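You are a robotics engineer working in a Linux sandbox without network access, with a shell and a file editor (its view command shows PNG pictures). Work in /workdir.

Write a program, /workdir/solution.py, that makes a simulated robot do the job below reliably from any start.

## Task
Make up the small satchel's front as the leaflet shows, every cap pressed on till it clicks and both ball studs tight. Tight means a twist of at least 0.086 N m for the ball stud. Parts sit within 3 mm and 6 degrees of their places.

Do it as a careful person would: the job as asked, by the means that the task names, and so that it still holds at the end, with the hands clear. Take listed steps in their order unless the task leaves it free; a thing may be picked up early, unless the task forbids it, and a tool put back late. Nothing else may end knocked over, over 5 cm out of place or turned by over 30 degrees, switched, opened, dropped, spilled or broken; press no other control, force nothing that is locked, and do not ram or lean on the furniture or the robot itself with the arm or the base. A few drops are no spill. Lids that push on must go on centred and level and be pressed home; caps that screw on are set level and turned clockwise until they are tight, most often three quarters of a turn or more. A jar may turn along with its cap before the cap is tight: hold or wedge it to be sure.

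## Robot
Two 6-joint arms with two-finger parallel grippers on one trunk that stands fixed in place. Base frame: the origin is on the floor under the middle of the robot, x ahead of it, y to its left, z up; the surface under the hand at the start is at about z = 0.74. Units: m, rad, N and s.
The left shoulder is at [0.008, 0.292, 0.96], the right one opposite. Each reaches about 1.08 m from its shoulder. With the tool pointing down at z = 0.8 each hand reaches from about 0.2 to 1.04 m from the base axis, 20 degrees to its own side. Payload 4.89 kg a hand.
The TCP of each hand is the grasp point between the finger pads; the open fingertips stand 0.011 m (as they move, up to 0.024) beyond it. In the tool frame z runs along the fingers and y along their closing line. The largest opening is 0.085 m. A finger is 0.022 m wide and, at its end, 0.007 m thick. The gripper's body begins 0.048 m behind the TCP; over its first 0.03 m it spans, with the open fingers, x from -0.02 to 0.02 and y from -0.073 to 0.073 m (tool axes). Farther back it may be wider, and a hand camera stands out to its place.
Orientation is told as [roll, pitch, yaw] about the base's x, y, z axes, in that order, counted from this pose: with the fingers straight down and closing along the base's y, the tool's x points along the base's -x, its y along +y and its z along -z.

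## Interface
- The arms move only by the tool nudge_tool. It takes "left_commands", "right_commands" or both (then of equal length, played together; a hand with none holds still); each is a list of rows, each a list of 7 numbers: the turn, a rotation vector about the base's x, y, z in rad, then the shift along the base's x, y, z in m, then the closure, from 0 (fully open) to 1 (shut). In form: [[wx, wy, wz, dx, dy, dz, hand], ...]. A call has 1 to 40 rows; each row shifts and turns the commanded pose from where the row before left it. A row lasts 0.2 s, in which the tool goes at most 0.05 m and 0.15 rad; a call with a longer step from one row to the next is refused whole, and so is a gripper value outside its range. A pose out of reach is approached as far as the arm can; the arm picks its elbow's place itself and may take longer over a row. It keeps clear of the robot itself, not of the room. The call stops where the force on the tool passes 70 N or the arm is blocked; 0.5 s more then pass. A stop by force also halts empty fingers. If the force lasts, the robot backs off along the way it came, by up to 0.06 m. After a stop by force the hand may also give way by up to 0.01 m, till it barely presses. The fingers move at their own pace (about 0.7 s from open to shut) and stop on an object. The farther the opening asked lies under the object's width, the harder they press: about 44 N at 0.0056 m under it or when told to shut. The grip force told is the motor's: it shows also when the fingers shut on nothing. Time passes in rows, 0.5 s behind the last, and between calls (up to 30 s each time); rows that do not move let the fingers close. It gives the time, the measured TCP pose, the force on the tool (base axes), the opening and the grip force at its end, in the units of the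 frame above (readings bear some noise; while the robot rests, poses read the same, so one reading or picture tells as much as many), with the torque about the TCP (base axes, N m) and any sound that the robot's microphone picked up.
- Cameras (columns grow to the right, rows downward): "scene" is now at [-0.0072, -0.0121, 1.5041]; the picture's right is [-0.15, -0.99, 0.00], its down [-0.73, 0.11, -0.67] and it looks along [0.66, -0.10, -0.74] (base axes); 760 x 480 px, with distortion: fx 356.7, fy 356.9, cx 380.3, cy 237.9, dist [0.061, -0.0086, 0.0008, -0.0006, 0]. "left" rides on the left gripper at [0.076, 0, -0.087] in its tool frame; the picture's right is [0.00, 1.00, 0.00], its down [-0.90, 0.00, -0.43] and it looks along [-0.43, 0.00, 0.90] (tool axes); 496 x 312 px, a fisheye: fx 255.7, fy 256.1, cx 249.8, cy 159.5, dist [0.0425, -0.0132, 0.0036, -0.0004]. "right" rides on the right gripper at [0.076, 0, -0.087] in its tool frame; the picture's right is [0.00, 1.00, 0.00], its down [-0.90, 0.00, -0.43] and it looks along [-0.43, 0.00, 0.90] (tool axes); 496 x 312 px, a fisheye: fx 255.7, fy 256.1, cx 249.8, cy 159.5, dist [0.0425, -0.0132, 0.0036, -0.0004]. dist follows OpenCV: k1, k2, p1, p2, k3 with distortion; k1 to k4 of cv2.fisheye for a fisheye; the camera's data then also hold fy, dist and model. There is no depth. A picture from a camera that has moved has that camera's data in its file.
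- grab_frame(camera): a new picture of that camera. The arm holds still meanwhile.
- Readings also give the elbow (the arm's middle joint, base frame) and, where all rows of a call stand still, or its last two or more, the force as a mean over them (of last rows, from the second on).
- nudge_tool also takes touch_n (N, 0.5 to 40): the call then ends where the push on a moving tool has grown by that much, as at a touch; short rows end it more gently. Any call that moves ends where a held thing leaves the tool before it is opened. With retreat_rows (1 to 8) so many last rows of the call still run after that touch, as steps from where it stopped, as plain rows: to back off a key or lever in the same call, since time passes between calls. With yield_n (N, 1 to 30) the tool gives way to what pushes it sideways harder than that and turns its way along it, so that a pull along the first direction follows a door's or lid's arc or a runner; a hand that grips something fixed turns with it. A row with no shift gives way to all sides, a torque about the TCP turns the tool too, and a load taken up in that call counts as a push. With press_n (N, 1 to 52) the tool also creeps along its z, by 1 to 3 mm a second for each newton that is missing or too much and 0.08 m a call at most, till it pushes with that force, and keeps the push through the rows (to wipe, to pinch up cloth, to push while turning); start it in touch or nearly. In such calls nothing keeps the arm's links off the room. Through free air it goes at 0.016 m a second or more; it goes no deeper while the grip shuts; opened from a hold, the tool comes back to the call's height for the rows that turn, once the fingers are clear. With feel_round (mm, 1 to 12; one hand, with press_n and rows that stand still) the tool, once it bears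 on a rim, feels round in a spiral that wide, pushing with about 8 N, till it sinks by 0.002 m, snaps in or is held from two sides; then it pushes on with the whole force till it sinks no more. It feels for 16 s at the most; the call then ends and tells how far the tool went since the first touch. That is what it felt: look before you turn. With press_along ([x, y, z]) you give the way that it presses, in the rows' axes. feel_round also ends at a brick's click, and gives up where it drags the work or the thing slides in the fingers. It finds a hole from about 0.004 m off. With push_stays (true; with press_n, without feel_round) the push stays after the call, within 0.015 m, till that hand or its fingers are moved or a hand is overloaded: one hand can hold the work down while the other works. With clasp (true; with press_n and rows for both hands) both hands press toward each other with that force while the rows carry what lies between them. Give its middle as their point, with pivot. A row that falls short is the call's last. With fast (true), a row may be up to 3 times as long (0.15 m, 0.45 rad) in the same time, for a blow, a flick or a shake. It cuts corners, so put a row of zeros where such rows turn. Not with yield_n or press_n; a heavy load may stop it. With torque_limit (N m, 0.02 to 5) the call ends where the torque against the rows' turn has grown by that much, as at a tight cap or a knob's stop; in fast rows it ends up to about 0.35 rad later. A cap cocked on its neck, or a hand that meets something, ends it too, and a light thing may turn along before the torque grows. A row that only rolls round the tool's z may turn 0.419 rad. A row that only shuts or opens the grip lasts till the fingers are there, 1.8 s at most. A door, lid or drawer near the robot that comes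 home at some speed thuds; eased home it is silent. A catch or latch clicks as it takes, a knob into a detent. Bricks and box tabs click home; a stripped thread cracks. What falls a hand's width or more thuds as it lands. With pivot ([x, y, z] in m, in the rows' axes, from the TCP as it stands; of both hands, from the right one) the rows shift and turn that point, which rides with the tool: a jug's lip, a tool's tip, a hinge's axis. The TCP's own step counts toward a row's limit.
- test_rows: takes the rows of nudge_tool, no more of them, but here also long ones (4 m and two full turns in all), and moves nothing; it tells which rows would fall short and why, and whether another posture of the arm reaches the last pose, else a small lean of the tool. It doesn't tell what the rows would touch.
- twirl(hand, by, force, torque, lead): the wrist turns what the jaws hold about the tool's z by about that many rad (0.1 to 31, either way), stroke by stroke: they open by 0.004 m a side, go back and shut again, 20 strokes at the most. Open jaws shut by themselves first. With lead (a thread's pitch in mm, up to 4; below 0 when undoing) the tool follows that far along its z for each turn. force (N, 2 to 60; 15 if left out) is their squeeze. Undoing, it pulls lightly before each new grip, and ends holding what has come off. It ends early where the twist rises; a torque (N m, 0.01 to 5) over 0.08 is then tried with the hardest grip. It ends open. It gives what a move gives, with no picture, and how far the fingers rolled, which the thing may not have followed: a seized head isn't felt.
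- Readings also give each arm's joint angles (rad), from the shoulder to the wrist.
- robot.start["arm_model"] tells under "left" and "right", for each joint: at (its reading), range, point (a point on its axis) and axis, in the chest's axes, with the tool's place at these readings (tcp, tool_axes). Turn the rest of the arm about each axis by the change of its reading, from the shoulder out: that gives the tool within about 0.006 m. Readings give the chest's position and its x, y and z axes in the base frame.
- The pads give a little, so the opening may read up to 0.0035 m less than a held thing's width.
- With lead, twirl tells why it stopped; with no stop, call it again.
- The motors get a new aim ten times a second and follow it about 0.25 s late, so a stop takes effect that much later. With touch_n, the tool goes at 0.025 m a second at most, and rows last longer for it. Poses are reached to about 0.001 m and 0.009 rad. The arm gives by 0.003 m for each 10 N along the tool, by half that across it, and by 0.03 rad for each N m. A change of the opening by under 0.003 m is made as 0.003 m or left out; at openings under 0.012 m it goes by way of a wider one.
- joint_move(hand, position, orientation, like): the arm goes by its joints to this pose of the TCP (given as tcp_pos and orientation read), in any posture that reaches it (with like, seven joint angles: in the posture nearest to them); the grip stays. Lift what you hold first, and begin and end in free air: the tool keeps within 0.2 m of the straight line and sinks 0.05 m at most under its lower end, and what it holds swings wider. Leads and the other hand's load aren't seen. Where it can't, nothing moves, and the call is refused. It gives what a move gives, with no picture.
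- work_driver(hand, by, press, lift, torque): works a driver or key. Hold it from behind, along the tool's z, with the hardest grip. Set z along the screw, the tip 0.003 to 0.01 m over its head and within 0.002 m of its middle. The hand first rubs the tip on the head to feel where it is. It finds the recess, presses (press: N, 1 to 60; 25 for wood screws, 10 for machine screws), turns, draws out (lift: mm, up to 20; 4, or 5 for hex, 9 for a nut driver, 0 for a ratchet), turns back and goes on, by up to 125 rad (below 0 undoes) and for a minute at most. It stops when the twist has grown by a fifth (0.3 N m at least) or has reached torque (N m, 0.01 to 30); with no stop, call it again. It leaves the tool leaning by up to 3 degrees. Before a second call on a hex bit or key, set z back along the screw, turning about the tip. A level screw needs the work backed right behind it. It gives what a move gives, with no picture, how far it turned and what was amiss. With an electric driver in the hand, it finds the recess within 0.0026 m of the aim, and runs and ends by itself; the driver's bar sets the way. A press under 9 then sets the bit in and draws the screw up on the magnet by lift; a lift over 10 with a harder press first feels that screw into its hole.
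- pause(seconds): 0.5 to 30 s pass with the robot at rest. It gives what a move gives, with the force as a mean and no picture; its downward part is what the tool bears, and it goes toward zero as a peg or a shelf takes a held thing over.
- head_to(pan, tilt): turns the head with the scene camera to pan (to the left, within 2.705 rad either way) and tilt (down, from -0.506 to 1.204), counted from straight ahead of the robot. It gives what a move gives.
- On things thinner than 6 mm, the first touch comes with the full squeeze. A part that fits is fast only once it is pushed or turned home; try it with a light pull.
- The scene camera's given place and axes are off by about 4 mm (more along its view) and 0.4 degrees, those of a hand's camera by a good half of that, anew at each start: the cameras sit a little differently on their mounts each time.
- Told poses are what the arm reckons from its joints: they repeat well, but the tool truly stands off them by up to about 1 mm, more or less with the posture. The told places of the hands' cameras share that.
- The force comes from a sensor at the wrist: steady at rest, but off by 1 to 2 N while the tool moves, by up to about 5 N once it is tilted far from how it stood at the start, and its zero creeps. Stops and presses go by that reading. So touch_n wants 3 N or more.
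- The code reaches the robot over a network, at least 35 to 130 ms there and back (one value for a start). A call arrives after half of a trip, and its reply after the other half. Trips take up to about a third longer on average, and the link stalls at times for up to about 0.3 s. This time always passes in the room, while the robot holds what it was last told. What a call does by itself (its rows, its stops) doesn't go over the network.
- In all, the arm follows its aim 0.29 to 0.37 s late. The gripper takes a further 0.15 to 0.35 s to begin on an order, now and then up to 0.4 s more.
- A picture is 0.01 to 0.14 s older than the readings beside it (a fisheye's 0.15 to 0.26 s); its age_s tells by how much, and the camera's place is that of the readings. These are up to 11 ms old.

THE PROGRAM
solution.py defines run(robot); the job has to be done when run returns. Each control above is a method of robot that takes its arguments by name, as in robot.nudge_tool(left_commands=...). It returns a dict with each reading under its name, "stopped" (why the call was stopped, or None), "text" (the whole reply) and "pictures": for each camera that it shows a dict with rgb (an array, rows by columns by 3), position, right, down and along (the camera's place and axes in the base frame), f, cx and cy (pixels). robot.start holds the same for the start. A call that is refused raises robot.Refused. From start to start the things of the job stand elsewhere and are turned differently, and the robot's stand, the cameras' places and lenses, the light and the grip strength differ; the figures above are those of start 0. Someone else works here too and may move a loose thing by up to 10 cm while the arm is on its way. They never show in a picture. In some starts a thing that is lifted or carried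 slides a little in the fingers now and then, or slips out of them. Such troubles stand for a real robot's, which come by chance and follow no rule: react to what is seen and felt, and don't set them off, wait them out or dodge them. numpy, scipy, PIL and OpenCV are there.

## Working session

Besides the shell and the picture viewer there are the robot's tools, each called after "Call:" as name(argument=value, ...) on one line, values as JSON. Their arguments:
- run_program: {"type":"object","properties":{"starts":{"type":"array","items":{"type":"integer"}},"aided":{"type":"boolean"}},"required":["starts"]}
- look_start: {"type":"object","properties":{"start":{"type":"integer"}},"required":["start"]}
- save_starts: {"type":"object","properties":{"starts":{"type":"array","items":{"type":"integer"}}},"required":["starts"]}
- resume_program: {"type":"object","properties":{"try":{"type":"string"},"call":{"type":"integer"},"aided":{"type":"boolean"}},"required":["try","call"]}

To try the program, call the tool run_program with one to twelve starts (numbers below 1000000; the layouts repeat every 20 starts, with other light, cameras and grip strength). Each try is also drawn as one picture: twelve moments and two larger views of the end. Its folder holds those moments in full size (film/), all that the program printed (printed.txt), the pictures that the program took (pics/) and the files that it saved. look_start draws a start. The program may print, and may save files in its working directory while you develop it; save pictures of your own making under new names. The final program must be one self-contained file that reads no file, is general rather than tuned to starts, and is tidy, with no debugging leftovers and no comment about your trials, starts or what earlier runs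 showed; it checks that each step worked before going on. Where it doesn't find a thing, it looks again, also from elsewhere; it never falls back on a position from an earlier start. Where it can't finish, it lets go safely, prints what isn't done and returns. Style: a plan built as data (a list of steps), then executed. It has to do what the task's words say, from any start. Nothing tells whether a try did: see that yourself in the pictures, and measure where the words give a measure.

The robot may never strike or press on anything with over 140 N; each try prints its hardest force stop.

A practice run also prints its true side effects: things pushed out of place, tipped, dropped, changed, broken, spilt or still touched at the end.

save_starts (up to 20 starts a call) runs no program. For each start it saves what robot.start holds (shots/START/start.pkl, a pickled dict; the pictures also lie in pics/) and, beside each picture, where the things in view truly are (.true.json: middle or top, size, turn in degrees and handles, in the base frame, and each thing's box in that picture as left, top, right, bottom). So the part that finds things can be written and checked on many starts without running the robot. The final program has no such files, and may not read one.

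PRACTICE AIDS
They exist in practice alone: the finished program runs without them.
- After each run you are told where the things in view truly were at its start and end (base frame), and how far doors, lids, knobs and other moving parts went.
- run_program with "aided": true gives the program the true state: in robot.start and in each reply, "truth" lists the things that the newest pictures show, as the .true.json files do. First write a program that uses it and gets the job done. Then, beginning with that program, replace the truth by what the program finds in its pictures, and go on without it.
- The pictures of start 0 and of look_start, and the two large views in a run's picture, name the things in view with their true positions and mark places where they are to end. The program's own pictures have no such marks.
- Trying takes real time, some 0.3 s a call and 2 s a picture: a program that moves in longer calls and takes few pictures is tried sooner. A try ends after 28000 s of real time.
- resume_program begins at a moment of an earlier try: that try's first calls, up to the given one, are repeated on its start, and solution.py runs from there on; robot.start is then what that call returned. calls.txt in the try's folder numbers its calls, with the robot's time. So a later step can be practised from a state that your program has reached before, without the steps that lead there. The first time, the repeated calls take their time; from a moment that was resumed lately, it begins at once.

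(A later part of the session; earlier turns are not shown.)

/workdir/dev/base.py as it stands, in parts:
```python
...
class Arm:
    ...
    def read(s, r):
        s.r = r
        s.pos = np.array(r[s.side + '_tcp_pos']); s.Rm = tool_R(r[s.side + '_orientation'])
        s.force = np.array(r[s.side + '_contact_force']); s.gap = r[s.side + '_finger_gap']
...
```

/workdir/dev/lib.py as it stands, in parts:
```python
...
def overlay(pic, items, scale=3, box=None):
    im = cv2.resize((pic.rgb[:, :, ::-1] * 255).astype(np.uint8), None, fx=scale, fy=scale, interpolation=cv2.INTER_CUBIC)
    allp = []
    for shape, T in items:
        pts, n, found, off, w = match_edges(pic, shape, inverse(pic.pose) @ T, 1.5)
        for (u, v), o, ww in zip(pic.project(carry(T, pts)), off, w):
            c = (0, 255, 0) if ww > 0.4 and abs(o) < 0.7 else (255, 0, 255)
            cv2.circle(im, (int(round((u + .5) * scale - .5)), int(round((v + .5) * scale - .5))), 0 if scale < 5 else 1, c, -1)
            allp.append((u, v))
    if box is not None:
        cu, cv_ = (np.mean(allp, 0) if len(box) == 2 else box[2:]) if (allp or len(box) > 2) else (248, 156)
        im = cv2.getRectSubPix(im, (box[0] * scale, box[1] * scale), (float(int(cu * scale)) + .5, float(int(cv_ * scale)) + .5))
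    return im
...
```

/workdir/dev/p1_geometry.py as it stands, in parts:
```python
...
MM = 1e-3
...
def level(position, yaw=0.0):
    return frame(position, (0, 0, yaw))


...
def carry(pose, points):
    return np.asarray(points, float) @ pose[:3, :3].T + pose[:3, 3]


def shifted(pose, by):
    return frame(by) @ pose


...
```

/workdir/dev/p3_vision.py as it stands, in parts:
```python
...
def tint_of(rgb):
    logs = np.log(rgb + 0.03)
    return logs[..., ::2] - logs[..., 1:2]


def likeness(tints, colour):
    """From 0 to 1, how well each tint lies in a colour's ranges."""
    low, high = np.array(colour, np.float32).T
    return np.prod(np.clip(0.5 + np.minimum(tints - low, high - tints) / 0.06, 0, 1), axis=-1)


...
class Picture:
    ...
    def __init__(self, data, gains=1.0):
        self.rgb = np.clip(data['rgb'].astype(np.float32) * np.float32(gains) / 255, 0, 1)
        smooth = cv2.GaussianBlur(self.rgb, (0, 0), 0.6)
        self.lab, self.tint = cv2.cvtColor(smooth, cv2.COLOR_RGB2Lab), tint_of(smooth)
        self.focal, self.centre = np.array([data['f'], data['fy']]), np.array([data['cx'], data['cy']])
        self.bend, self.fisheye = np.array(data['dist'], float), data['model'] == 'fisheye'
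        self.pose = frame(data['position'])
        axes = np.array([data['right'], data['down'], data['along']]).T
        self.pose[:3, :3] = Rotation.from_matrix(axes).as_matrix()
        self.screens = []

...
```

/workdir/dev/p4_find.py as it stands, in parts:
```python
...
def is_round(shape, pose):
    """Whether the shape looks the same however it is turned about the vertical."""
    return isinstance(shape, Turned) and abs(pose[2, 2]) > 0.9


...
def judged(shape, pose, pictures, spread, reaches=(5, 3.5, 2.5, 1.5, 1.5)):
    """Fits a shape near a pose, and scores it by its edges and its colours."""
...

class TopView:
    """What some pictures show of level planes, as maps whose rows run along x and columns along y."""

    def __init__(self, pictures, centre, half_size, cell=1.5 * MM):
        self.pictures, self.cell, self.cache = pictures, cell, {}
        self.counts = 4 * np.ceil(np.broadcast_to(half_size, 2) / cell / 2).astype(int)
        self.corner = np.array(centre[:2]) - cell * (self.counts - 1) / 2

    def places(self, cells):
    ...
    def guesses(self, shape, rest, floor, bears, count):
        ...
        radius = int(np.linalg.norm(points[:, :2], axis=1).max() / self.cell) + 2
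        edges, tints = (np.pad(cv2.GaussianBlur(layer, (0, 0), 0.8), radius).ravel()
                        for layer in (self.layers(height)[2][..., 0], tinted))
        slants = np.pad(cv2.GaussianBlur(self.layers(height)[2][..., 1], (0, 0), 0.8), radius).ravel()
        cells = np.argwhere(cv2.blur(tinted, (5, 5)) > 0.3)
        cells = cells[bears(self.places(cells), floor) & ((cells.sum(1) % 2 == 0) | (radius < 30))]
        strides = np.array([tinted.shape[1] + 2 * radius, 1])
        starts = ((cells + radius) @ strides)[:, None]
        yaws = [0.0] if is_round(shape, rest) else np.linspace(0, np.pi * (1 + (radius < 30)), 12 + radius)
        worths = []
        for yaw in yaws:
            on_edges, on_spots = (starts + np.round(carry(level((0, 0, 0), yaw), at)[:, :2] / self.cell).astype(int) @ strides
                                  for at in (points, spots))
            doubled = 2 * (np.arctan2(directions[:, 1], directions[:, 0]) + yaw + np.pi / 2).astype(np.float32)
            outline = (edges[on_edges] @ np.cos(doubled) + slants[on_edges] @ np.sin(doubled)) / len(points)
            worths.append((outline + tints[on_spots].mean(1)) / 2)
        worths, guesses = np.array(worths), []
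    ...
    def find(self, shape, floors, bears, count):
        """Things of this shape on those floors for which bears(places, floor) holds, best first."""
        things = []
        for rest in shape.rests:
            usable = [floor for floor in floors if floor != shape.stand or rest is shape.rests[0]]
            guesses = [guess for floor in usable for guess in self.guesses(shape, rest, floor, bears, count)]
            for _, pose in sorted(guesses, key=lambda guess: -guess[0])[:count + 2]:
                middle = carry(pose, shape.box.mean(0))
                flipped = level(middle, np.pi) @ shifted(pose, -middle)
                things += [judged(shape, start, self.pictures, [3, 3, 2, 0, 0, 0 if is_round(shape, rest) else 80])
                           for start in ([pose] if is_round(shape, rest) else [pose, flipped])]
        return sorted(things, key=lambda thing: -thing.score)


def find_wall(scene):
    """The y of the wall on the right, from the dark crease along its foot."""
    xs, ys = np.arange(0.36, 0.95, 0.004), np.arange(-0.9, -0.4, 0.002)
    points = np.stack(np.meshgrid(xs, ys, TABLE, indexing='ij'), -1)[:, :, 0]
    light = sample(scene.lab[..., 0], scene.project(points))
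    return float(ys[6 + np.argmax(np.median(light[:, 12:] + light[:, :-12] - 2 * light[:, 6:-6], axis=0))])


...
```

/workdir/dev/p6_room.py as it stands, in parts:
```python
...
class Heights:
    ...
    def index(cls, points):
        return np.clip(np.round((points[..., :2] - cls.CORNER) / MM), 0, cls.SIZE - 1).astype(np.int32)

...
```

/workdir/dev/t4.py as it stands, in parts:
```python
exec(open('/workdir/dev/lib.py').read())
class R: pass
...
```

View /workdir/pics/t.png

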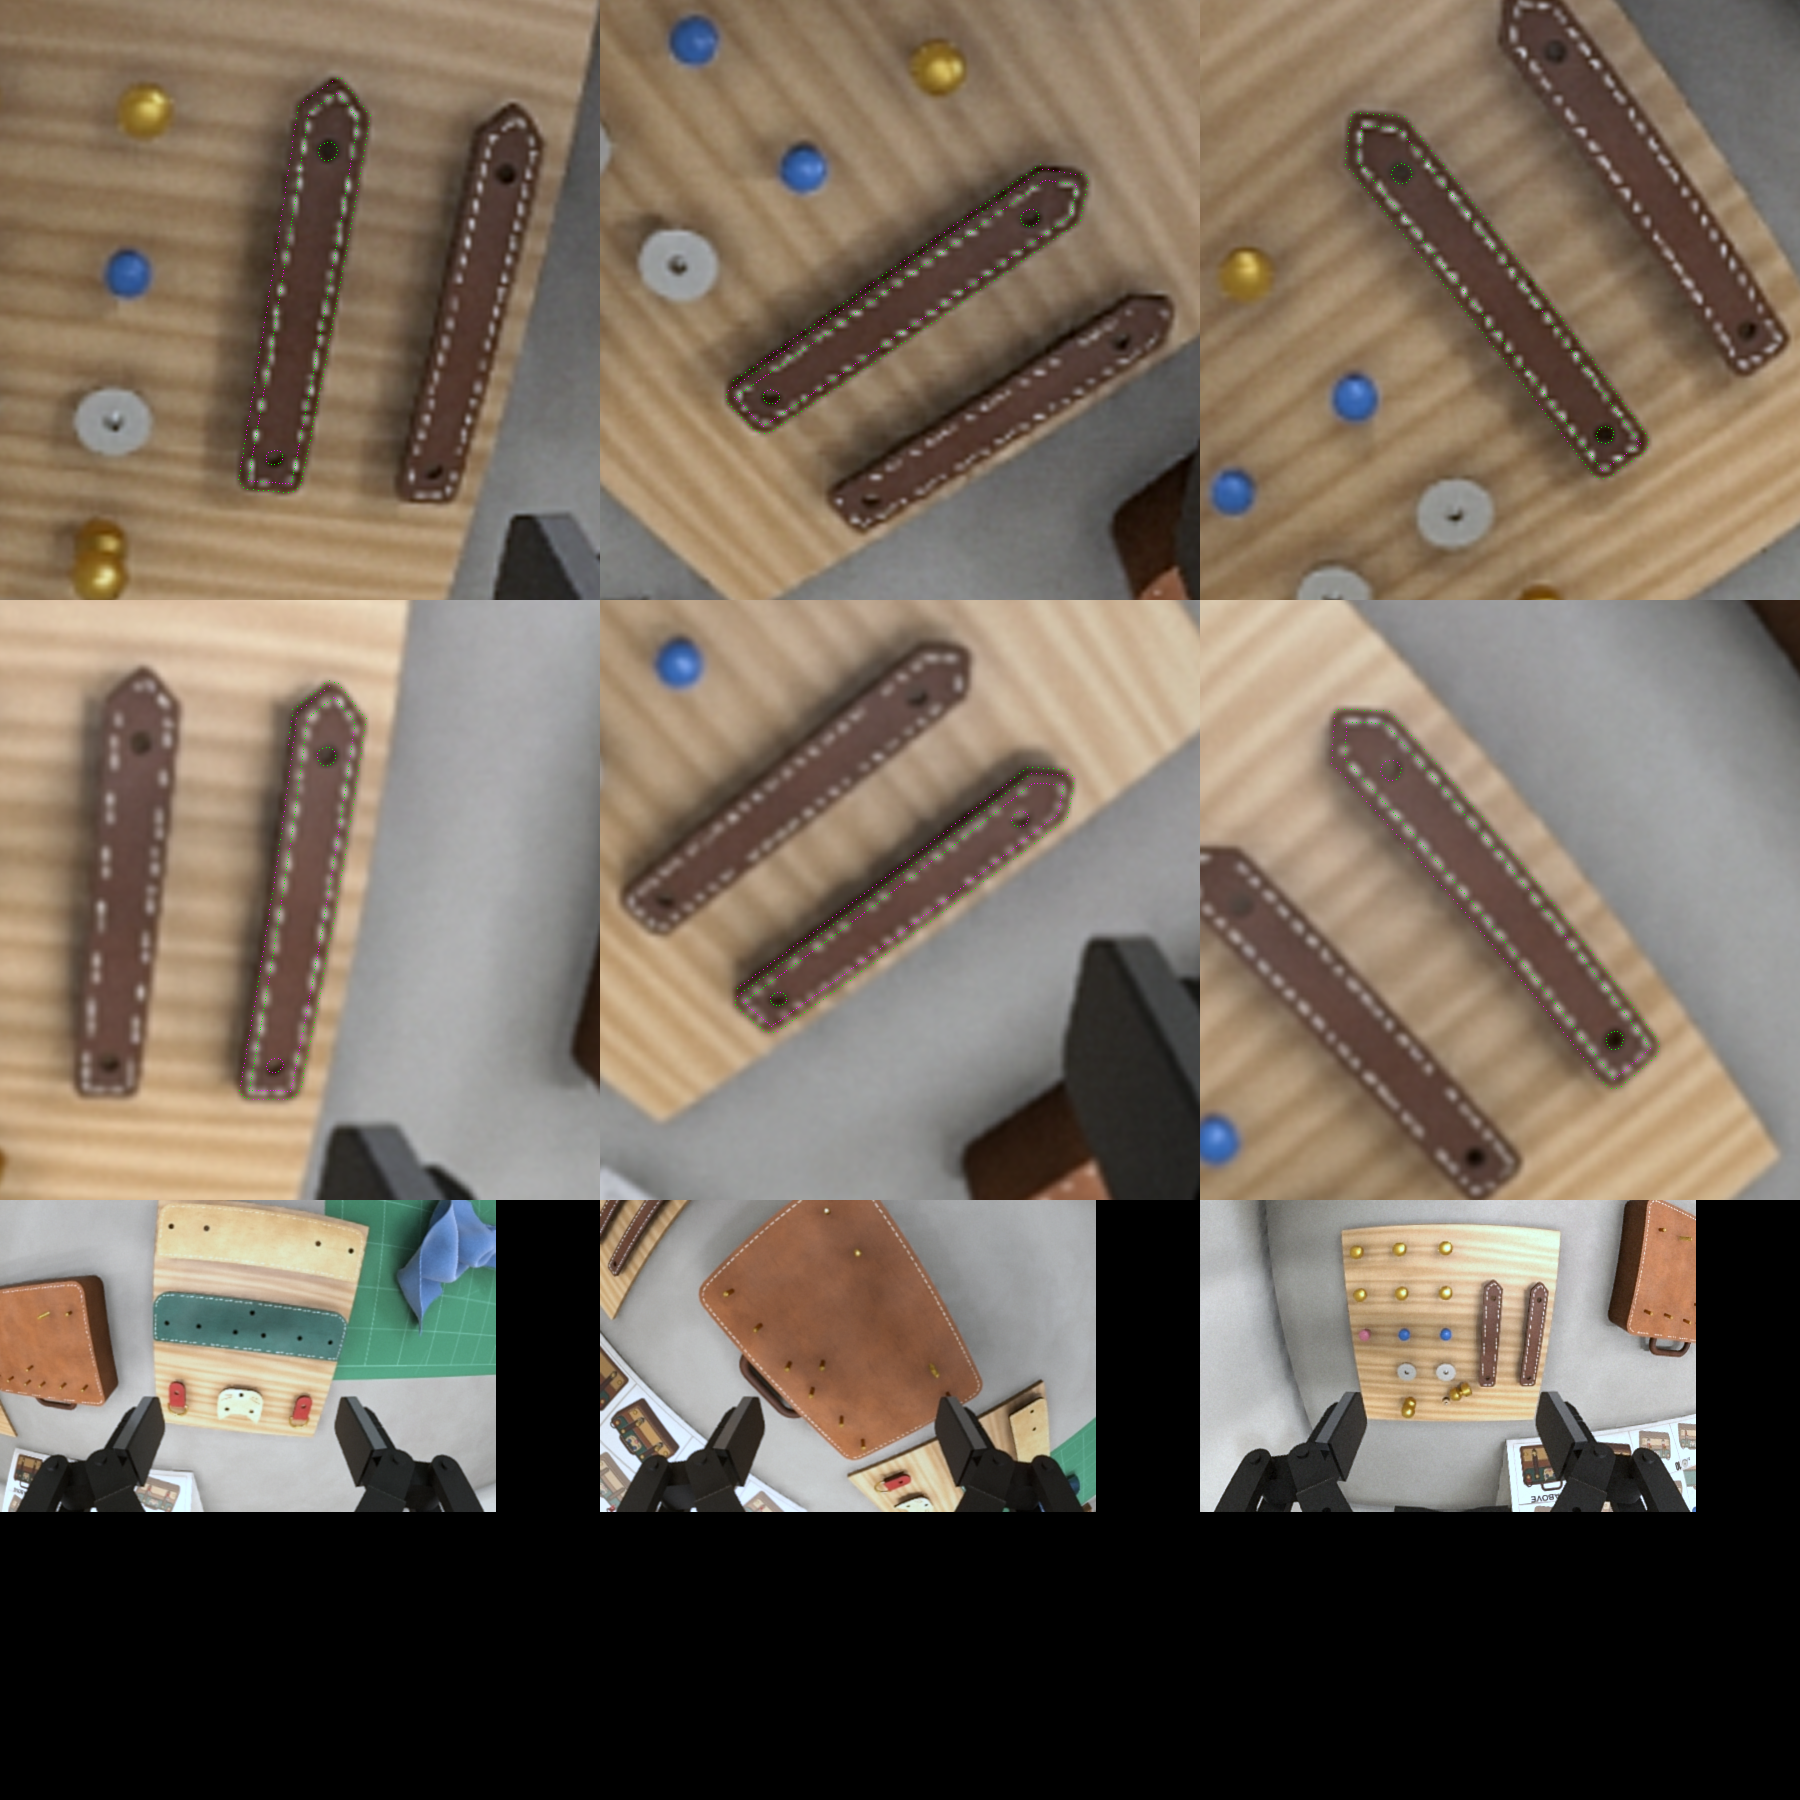

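```bash
cd /workdir; python3 - <<'E'
s=open('/workdir/dev/p3_vision.py').read()
s=s.replace('''    """From 0 to 1, how well each tint lies in a colour's ranges."""
    low, high = np.array(colour, np.float32).T
    return np.prod(np.clip(0.5 + np.minimum(tints - low, high - tints) / 0.06, 0, 1), axis=-1)
''','''    """From 0 to 1, how well each (least tint, greatest tint) meets a colour's ranges."""
    low, high = np.array(colour, np.float32).T
    return np.prod(np.clip(0.5 + np.minimum(tints[..., 2:] - low, high - tints[..., :2]) / 0.06, 0, 1), axis=-1)
''')
s=s.replace('''        self.rgb = np.clip(data['rgb'].astype(np.float32) * np.float32(gains) / 255, 0, 1)
        smooth = cv2.GaussianBlur(self.rgb, (0, 0), 0.6)
        self.lab, self.tint = cv2.cvtColor(smooth, cv2.COLOR_RGB2Lab), tint_of(smooth)
''','''        raw = cv2.GaussianBlur(data['rgb'].astype(np.float32) / 255, (0, 0), 0.6)
        self.rgb = raw * np.float32(gains)
        self.lab = cv2.cvtColor(self.rgb / np.float32(np.max(gains)), cv2.COLOR_RGB2Lab)
        burnt = 0.15 * np.clip((raw - 0.93) / 0.05, 0, 1)  # an overexposed channel may be brighter than it reads
        self.tint = np.dstack([tint_of(self.rgb) - burnt[..., 1:2], tint_of(self.rgb) + burnt[..., ::2]])
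''')
open('/workdir/dev/p3_vision.py','w').write(s)
s=open('/workdir/dev/p4_find.py').read()
s=s.replace("np.linspace(0, np.pi * (1 + (radius < 30)), 12 + radius)","np.linspace(0, 2 * np.pi, 12 + 2 * radius, endpoint=False)")
a=s.index("        things = []\n        for rest in shape.rests"); b=s.index("def find_wall")
s=s[:a]+'''        things = []
        for rest in shape.rests:
            guesses = [guess for floor in floors if floor != shape.stand or rest is shape.rests[0]
                       for guess in self.guesses(shape, rest, floor, bears, count)]
            guesses = sorted(guesses, key=lambda guess: -guess[0])[:count + 1 if isinstance(shape, Plate) else None]
            things += [best_reading(shape, pose, self.pictures) for _, pose in guesses]
        return sorted(things, key=lambda thing: -thing.score)


'''+s[b:]
s=s.replace('''class TopView:''','''def best_reading(shape, pose, pictures, reaches=(5, 3.5, 2.5, 1.5, 1.5)):
    """Like judged, but it also tries the shape the other way round, and a long one shifted along its length."""
    if is_round(shape, pose):
        return judged(shape, pose, pictures, [3, 3, 2, 0, 0, 0], reaches)
    middle, size = carry(pose, shape.box.mean(0)), np.ptp(shape.box, axis=0)
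    length = pose[:3, np.argmax(size)]
    shifts = (0, -5 * MM, 5 * MM) if size.max() > 3 * np.median(size) else (0,)
    starts = [level(middle + shift * length, turn) @ shifted(pose, -middle) for turn in (0, np.pi) for shift in shifts]
    return max((judged(shape, start, pictures, [3, 3, 2, 0, 0, 80], reaches) for start in starts),
               key=lambda thing: thing.score)


class TopView:''')
open('/workdir/dev/p4_find.py','w').write(s)
s=open('/workdir/dev/lib.py').read()
s=s.replace("(pic.rgb[:, :, ::-1] * 255)","(np.clip(pic.rgb[:, :, ::-1],0,1) * 255)")
open('/workdir/dev/lib.py','w').write(s)
E
export OMP_NUM_THREADS=1 OPENBLAS_NUM_THREADS=1; python3 dev/t4.py runs/015_start2[0-7] > /tmp/a.txt 2>&1 & python3 dev/t4.py runs/015_start2[89] runs/016_start* > /tmp/b.txt 2>&1; wait; cat /tmp/a.txt /tmp/b.txt | grep -v rough | cut -c1-200; python3 - <<'E'
import cv2,numpy as np
ims=[cv2.resize(cv2.imread('/workdir/pics/map%d.png'%k),None,fx=.75,fy=.75,interpolation=cv2.INTER_AREA) for k in (20,22,29,37)]
cv2.imwrite('/workdir/pics/t.png',np.vstack([np.hstack(ims[:2]),np.hstack(ims[2:])]))
E
```

```text
  left 13.4s 6  right 14.7s 20 missing {}
    flap p: 0.62/1@57    pocket: 0.69/1@57    cat ba: 0.63/1@57    ring t: 0.68/7@57 0.63/8@57    closin: 0.50/1@57 0.47/1@57    ball s: 0.72/2@55 0.54/3L@48
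    rivet : 0.46/2@55 0.40/1@55 0.40/46@55 0.40/2@55 0.36/44@55 0.36/2@55    eye ca: 0.89/99@55 0.88/99@55    nose c: 0.64/99@55    silver: 0.61/2@55 0.58/2@55
    ball s: 0.61/2@55 0.53/2L@48
  left 10.4s 5  right 14.0s 20 missing {}
    flap p: 0.72/1@57    pocket: 0.77/1@57    cat ba: 0.68/2@57    ring t: 0.74/8@57 0.73/8@57    closin: 0.56/2@57 0.54/1@57    ball s: 0.58/2L@48 0.51/1L@48
    rivet : 0.72/1@55 0.64/2@55 0.62/2@55 0.60/2@55 0.54/45@55 0.54/44@55    eye ca: 0.92/99@55 0.91/99@55    nose c: 0.63/99@55    silver: 0.62/1@55 0.60/2@55
    ball s: 0.56/2L@48 0.54/3L@48
  left 11.6s 6  right 13.7s 20 missing {}
    flap p: 0.54/0@57    pocket: 0.65/1@57    cat ba: 0.58/2@57    ring t: 0.65/7@57 0.64/7@57    closin: 0.61/2@57 0.61/2@57    ball s: 0.72/2@55 0.51/3L@40
    rivet : 0.78/2@55 0.76/2@55 0.69/2@55 0.67/3@55 0.66/44@55 0.63/45@55    eye ca: 0.89/99@55 0.88/99@55    nose c: 0.69/99@55    silver: 0.62/2@55 0.59/2@55
    ball s: 0.73/2@55 0.57/2L@40
  left 10.2s 5  right 12.3s 20 missing {}
    flap p: 0.71/1@57    pocket: 0.76/0@57    cat ba: 0.55/1@57    ring t: 0.75/8@57 0.74/8@57    closin: 0.59/1@57 0.53/1@57    ball s: 0.81/2@55 0.78/1@55
    rivet : 0.65/1@55 0.55/1@55 0.55/0@55 0.54/45@55 0.47/45@55 0.44/1@55    eye ca: 0.92/99@55 0.89/99@55    nose c: 0.69/99@55    silver: 0.64/1@55 0.62/0@55
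    ball s: 0.67/1@55 0.63/1@55
  left 8.8s 5  right 14.3s 20 missing {}
    flap p: 0.70/1@57    pocket: 0.75/1@57    cat ba: 0.72/0@57    ring t: 0.75/8@57 0.74/8@57    closin: 0.61/2@57 0.57/2@57    ball s: 0.74/1@55 0.72/2@55
    rivet : 0.69/1@55 0.66/1@55 0.62/44@55 0.56/2@55 0.53/44@55 0.48/1@55    eye ca: 0.85/99@55 0.83/99@55    nose c: 0.65/99@55    silver: 0.57/2@55 0.56/2@55
    ball s: 0.69/2@55 0.66/1@55
  left 10.3s 5  right 13.6s 20 missing {}
    flap p: 0.66/1@57    pocket: 0.69/0@57    cat ba: 0.67/1@57    ring t: 0.74/8@57 0.73/9@57    closin: 0.52/2@57 0.48/2@57    ball s: 0.68/3L@48 0.65/3@55
    rivet : 0.67/1@55 0.60/1@55 0.58/2@55 0.55/44@55 0.53/45@55 0.46/2@55    eye ca: 0.89/99@55 0.86/99@55    nose c: 0.58/99@55    silver: 0.59/2@55 0.59/2@55
    ball s: 0.59/3L@48 0.58/2@55
  left 10.2s 5  right 14.8s 20 missing {}
    flap p: 0.70/1@57    pocket: 0.77/1@57    cat ba: 0.55/1@57    ring t: 0.75/7@57 0.73/7@57    closin: 0.64/1@57 0.60/1@57    ball s: 0.79/1@55 0.75/2L@48
    rivet : 0.57/1@55 0.54/1@55 0.50/2@55 0.50/44@55 0.48/46@55 0.47/1@55    eye ca: 0.91/99@55 0.90/99@55    nose c: 0.69/99@55    silver: 0.63/2@55 0.61/2@55
    ball s: 0.75/1@55 0.58/2L@48
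  left 9.6s 5  right 13.1s 20 missing {}
    flap p: 0.65/1@57    pocket: 0.66/1@57    cat ba: 0.63/1@57    ring t: 0.74/8@57 0.70/8@57    closin: 0.53/2@57 0.52/2@57    ball s: 0.77/4L@48 0.64/4@55
    rivet : 0.66/45@55 0.62/46@55 0.60/3@55 0.56/2@55 0.43/2@55 0.43/3@55    eye ca: 0.90/99@55 0.89/99@55    nose c: 0.62/99@55    silver: 0.59/3@55 0.59/3@55
    ball s: 0.66/2L@48 0.60/3@55
  left 13.1s 5  right 15.4s 20 missing {}
    flap p: 0.61/1@57    pocket: 0.68/0@57    cat ba: 0.61/1@57    ring t: 0.65/7@57 0.65/7@57    closin: 0.61/1@57 0.57/1@57    ball s: 0.69/1@55 0.66/1@55
    rivet : 0.64/1@55 0.64/44@55 0.59/1@55 0.58/1@55 0.58/1@55 0.57/45@55    eye ca: 0.91/99@55 0.90/99@55    nose c: 0.69/99@55    silver: 0.64/1@55 0.63/1@55
    ball s: 0.70/1@55 0.64/1@55
  left 12.6s 6  right 15.5s 20 missing {}
    flap p: 0.63/1@56    pocket: 0.49/1@57    cat ba: 0.30/1@57    ring t: 0.66/8@57 0.65/8@57    closin: 0.57/1@57 0.56/1@57    ball s: 0.63/1@55 0.60/1L@48
    rivet : 0.70/47@55 0.64/2@55 0.62/44@55 0.47/1@55 0.36/1@55 0.29/1@55    eye ca: 0.92/99@55 0.90/99@55    nose c: 0.65/99@55    silver: 0.62/1@55 0.62/1@55
    ball s: 0.68/2@55 0.58/1L@48
  left 12.0s 5  right 18.1s 20 missing {}
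    flap p: 0.59/1@57    pocket: 0.71/1@57    cat ba: 0.62/1@57    ring t: 0.65/7@57 0.62/6@57    closin: 0.49/2@57 0.46/1@57    ball s: 0.56/7L@48 0.40/2L@48
    rivet : 0.57/2@55 0.54/2@55 0.46/1@55 0.45/8@48 0.44/45@55 0.39/47@48    eye ca: 0.88/99@55 0.86/99@55    nose c: 0.60/99@55    silver: 0.59/2@55 0.59/3@55
    ball s: 0.52/2L@48 0.34/4L@48
  left 9.8s 5  right 12.6s 20 missing {}
    flap p: 0.60/0@57    pocket: 0.69/0@57    cat ba: 0.59/1@57    ring t: 0.68/7@57 0.66/7@57    closin: 0.42/1@57 0.40/0@57    ball s: 0.55/2L@48 0.46/3L@48
    rivet : 0.44/1@55 0.42/1@55 0.42/2@55 0.41/2@55 0.38/46@55 0.34/45@55    eye ca: 0.86/99@55 0.85/99@55    nose c: 0.52/99@55    silver: 0.58/2@55 0.57/2@55
    ball s: 0.53/1L@48 0.46/2L@48
  left 10.4s 5  right 13.5s 20 missing {}
    flap p: 0.47/1@57    pocket: 0.60/0@57    cat ba: 0.55/1@57    ring t: 0.60/7@57 0.56/8@57    closin: 0.57/1@57 0.51/1@57    ball s: 0.69/1@55 0.69/1L@48
    rivet : 0.73/0@55 0.65/0@55 0.63/1@55 0.60/45@55 0.59/1@55 0.57/45@55    eye ca: 0.93/99@55 0.91/99@55    nose c: 0.64/99@55    silver: 0.65/0@55 0.62/0@55
    ball s: 0.68/1@55 0.53/1L@48
  left 11.3s 5  right 15.0s 20 missing {}
    flap p: 0.70/1@57    pocket: 0.79/1@57    cat ba: 0.70/0@57    ring t: 0.75/9@57 0.74/9@57    closin: 0.58/1@57 0.54/1@57    ball s: 0.64/1L@48 0.50/1L@48
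    rivet : 0.66/46@55 0.61/2@55 0.60/2@55 0.60/47@55 0.60/1@55 0.59/3@55    eye ca: 0.91/99@55 0.90/99@55    nose c: 0.71/99@55    silver: 0.62/1@55 0.61/1@55
    ball s: 0.65/1L@48 0.60/1L@48
  left 13.4s 5  right 13.3s 20 missing {}
    flap p: 0.72/1@57    pocket: 0.76/1@57    cat ba: 0.71/1@57    ring t: 0.73/7@57 0.71/8@57    closin: 0.58/2@57 0.55/2@57    ball s: 0.66/2L@48 0.63/2@55
    rivet : 0.64/44@55 0.61/2@55 0.58/44@55 0.57/2@55 0.57/2@55 0.48/2@55    eye ca: 0.87/99@55 0.87/99@55    nose c: 0.72/99@55    silver: 0.57/2@55 0.56/2@55
    ball s: 0.73/2@55 0.65/2L@48
```

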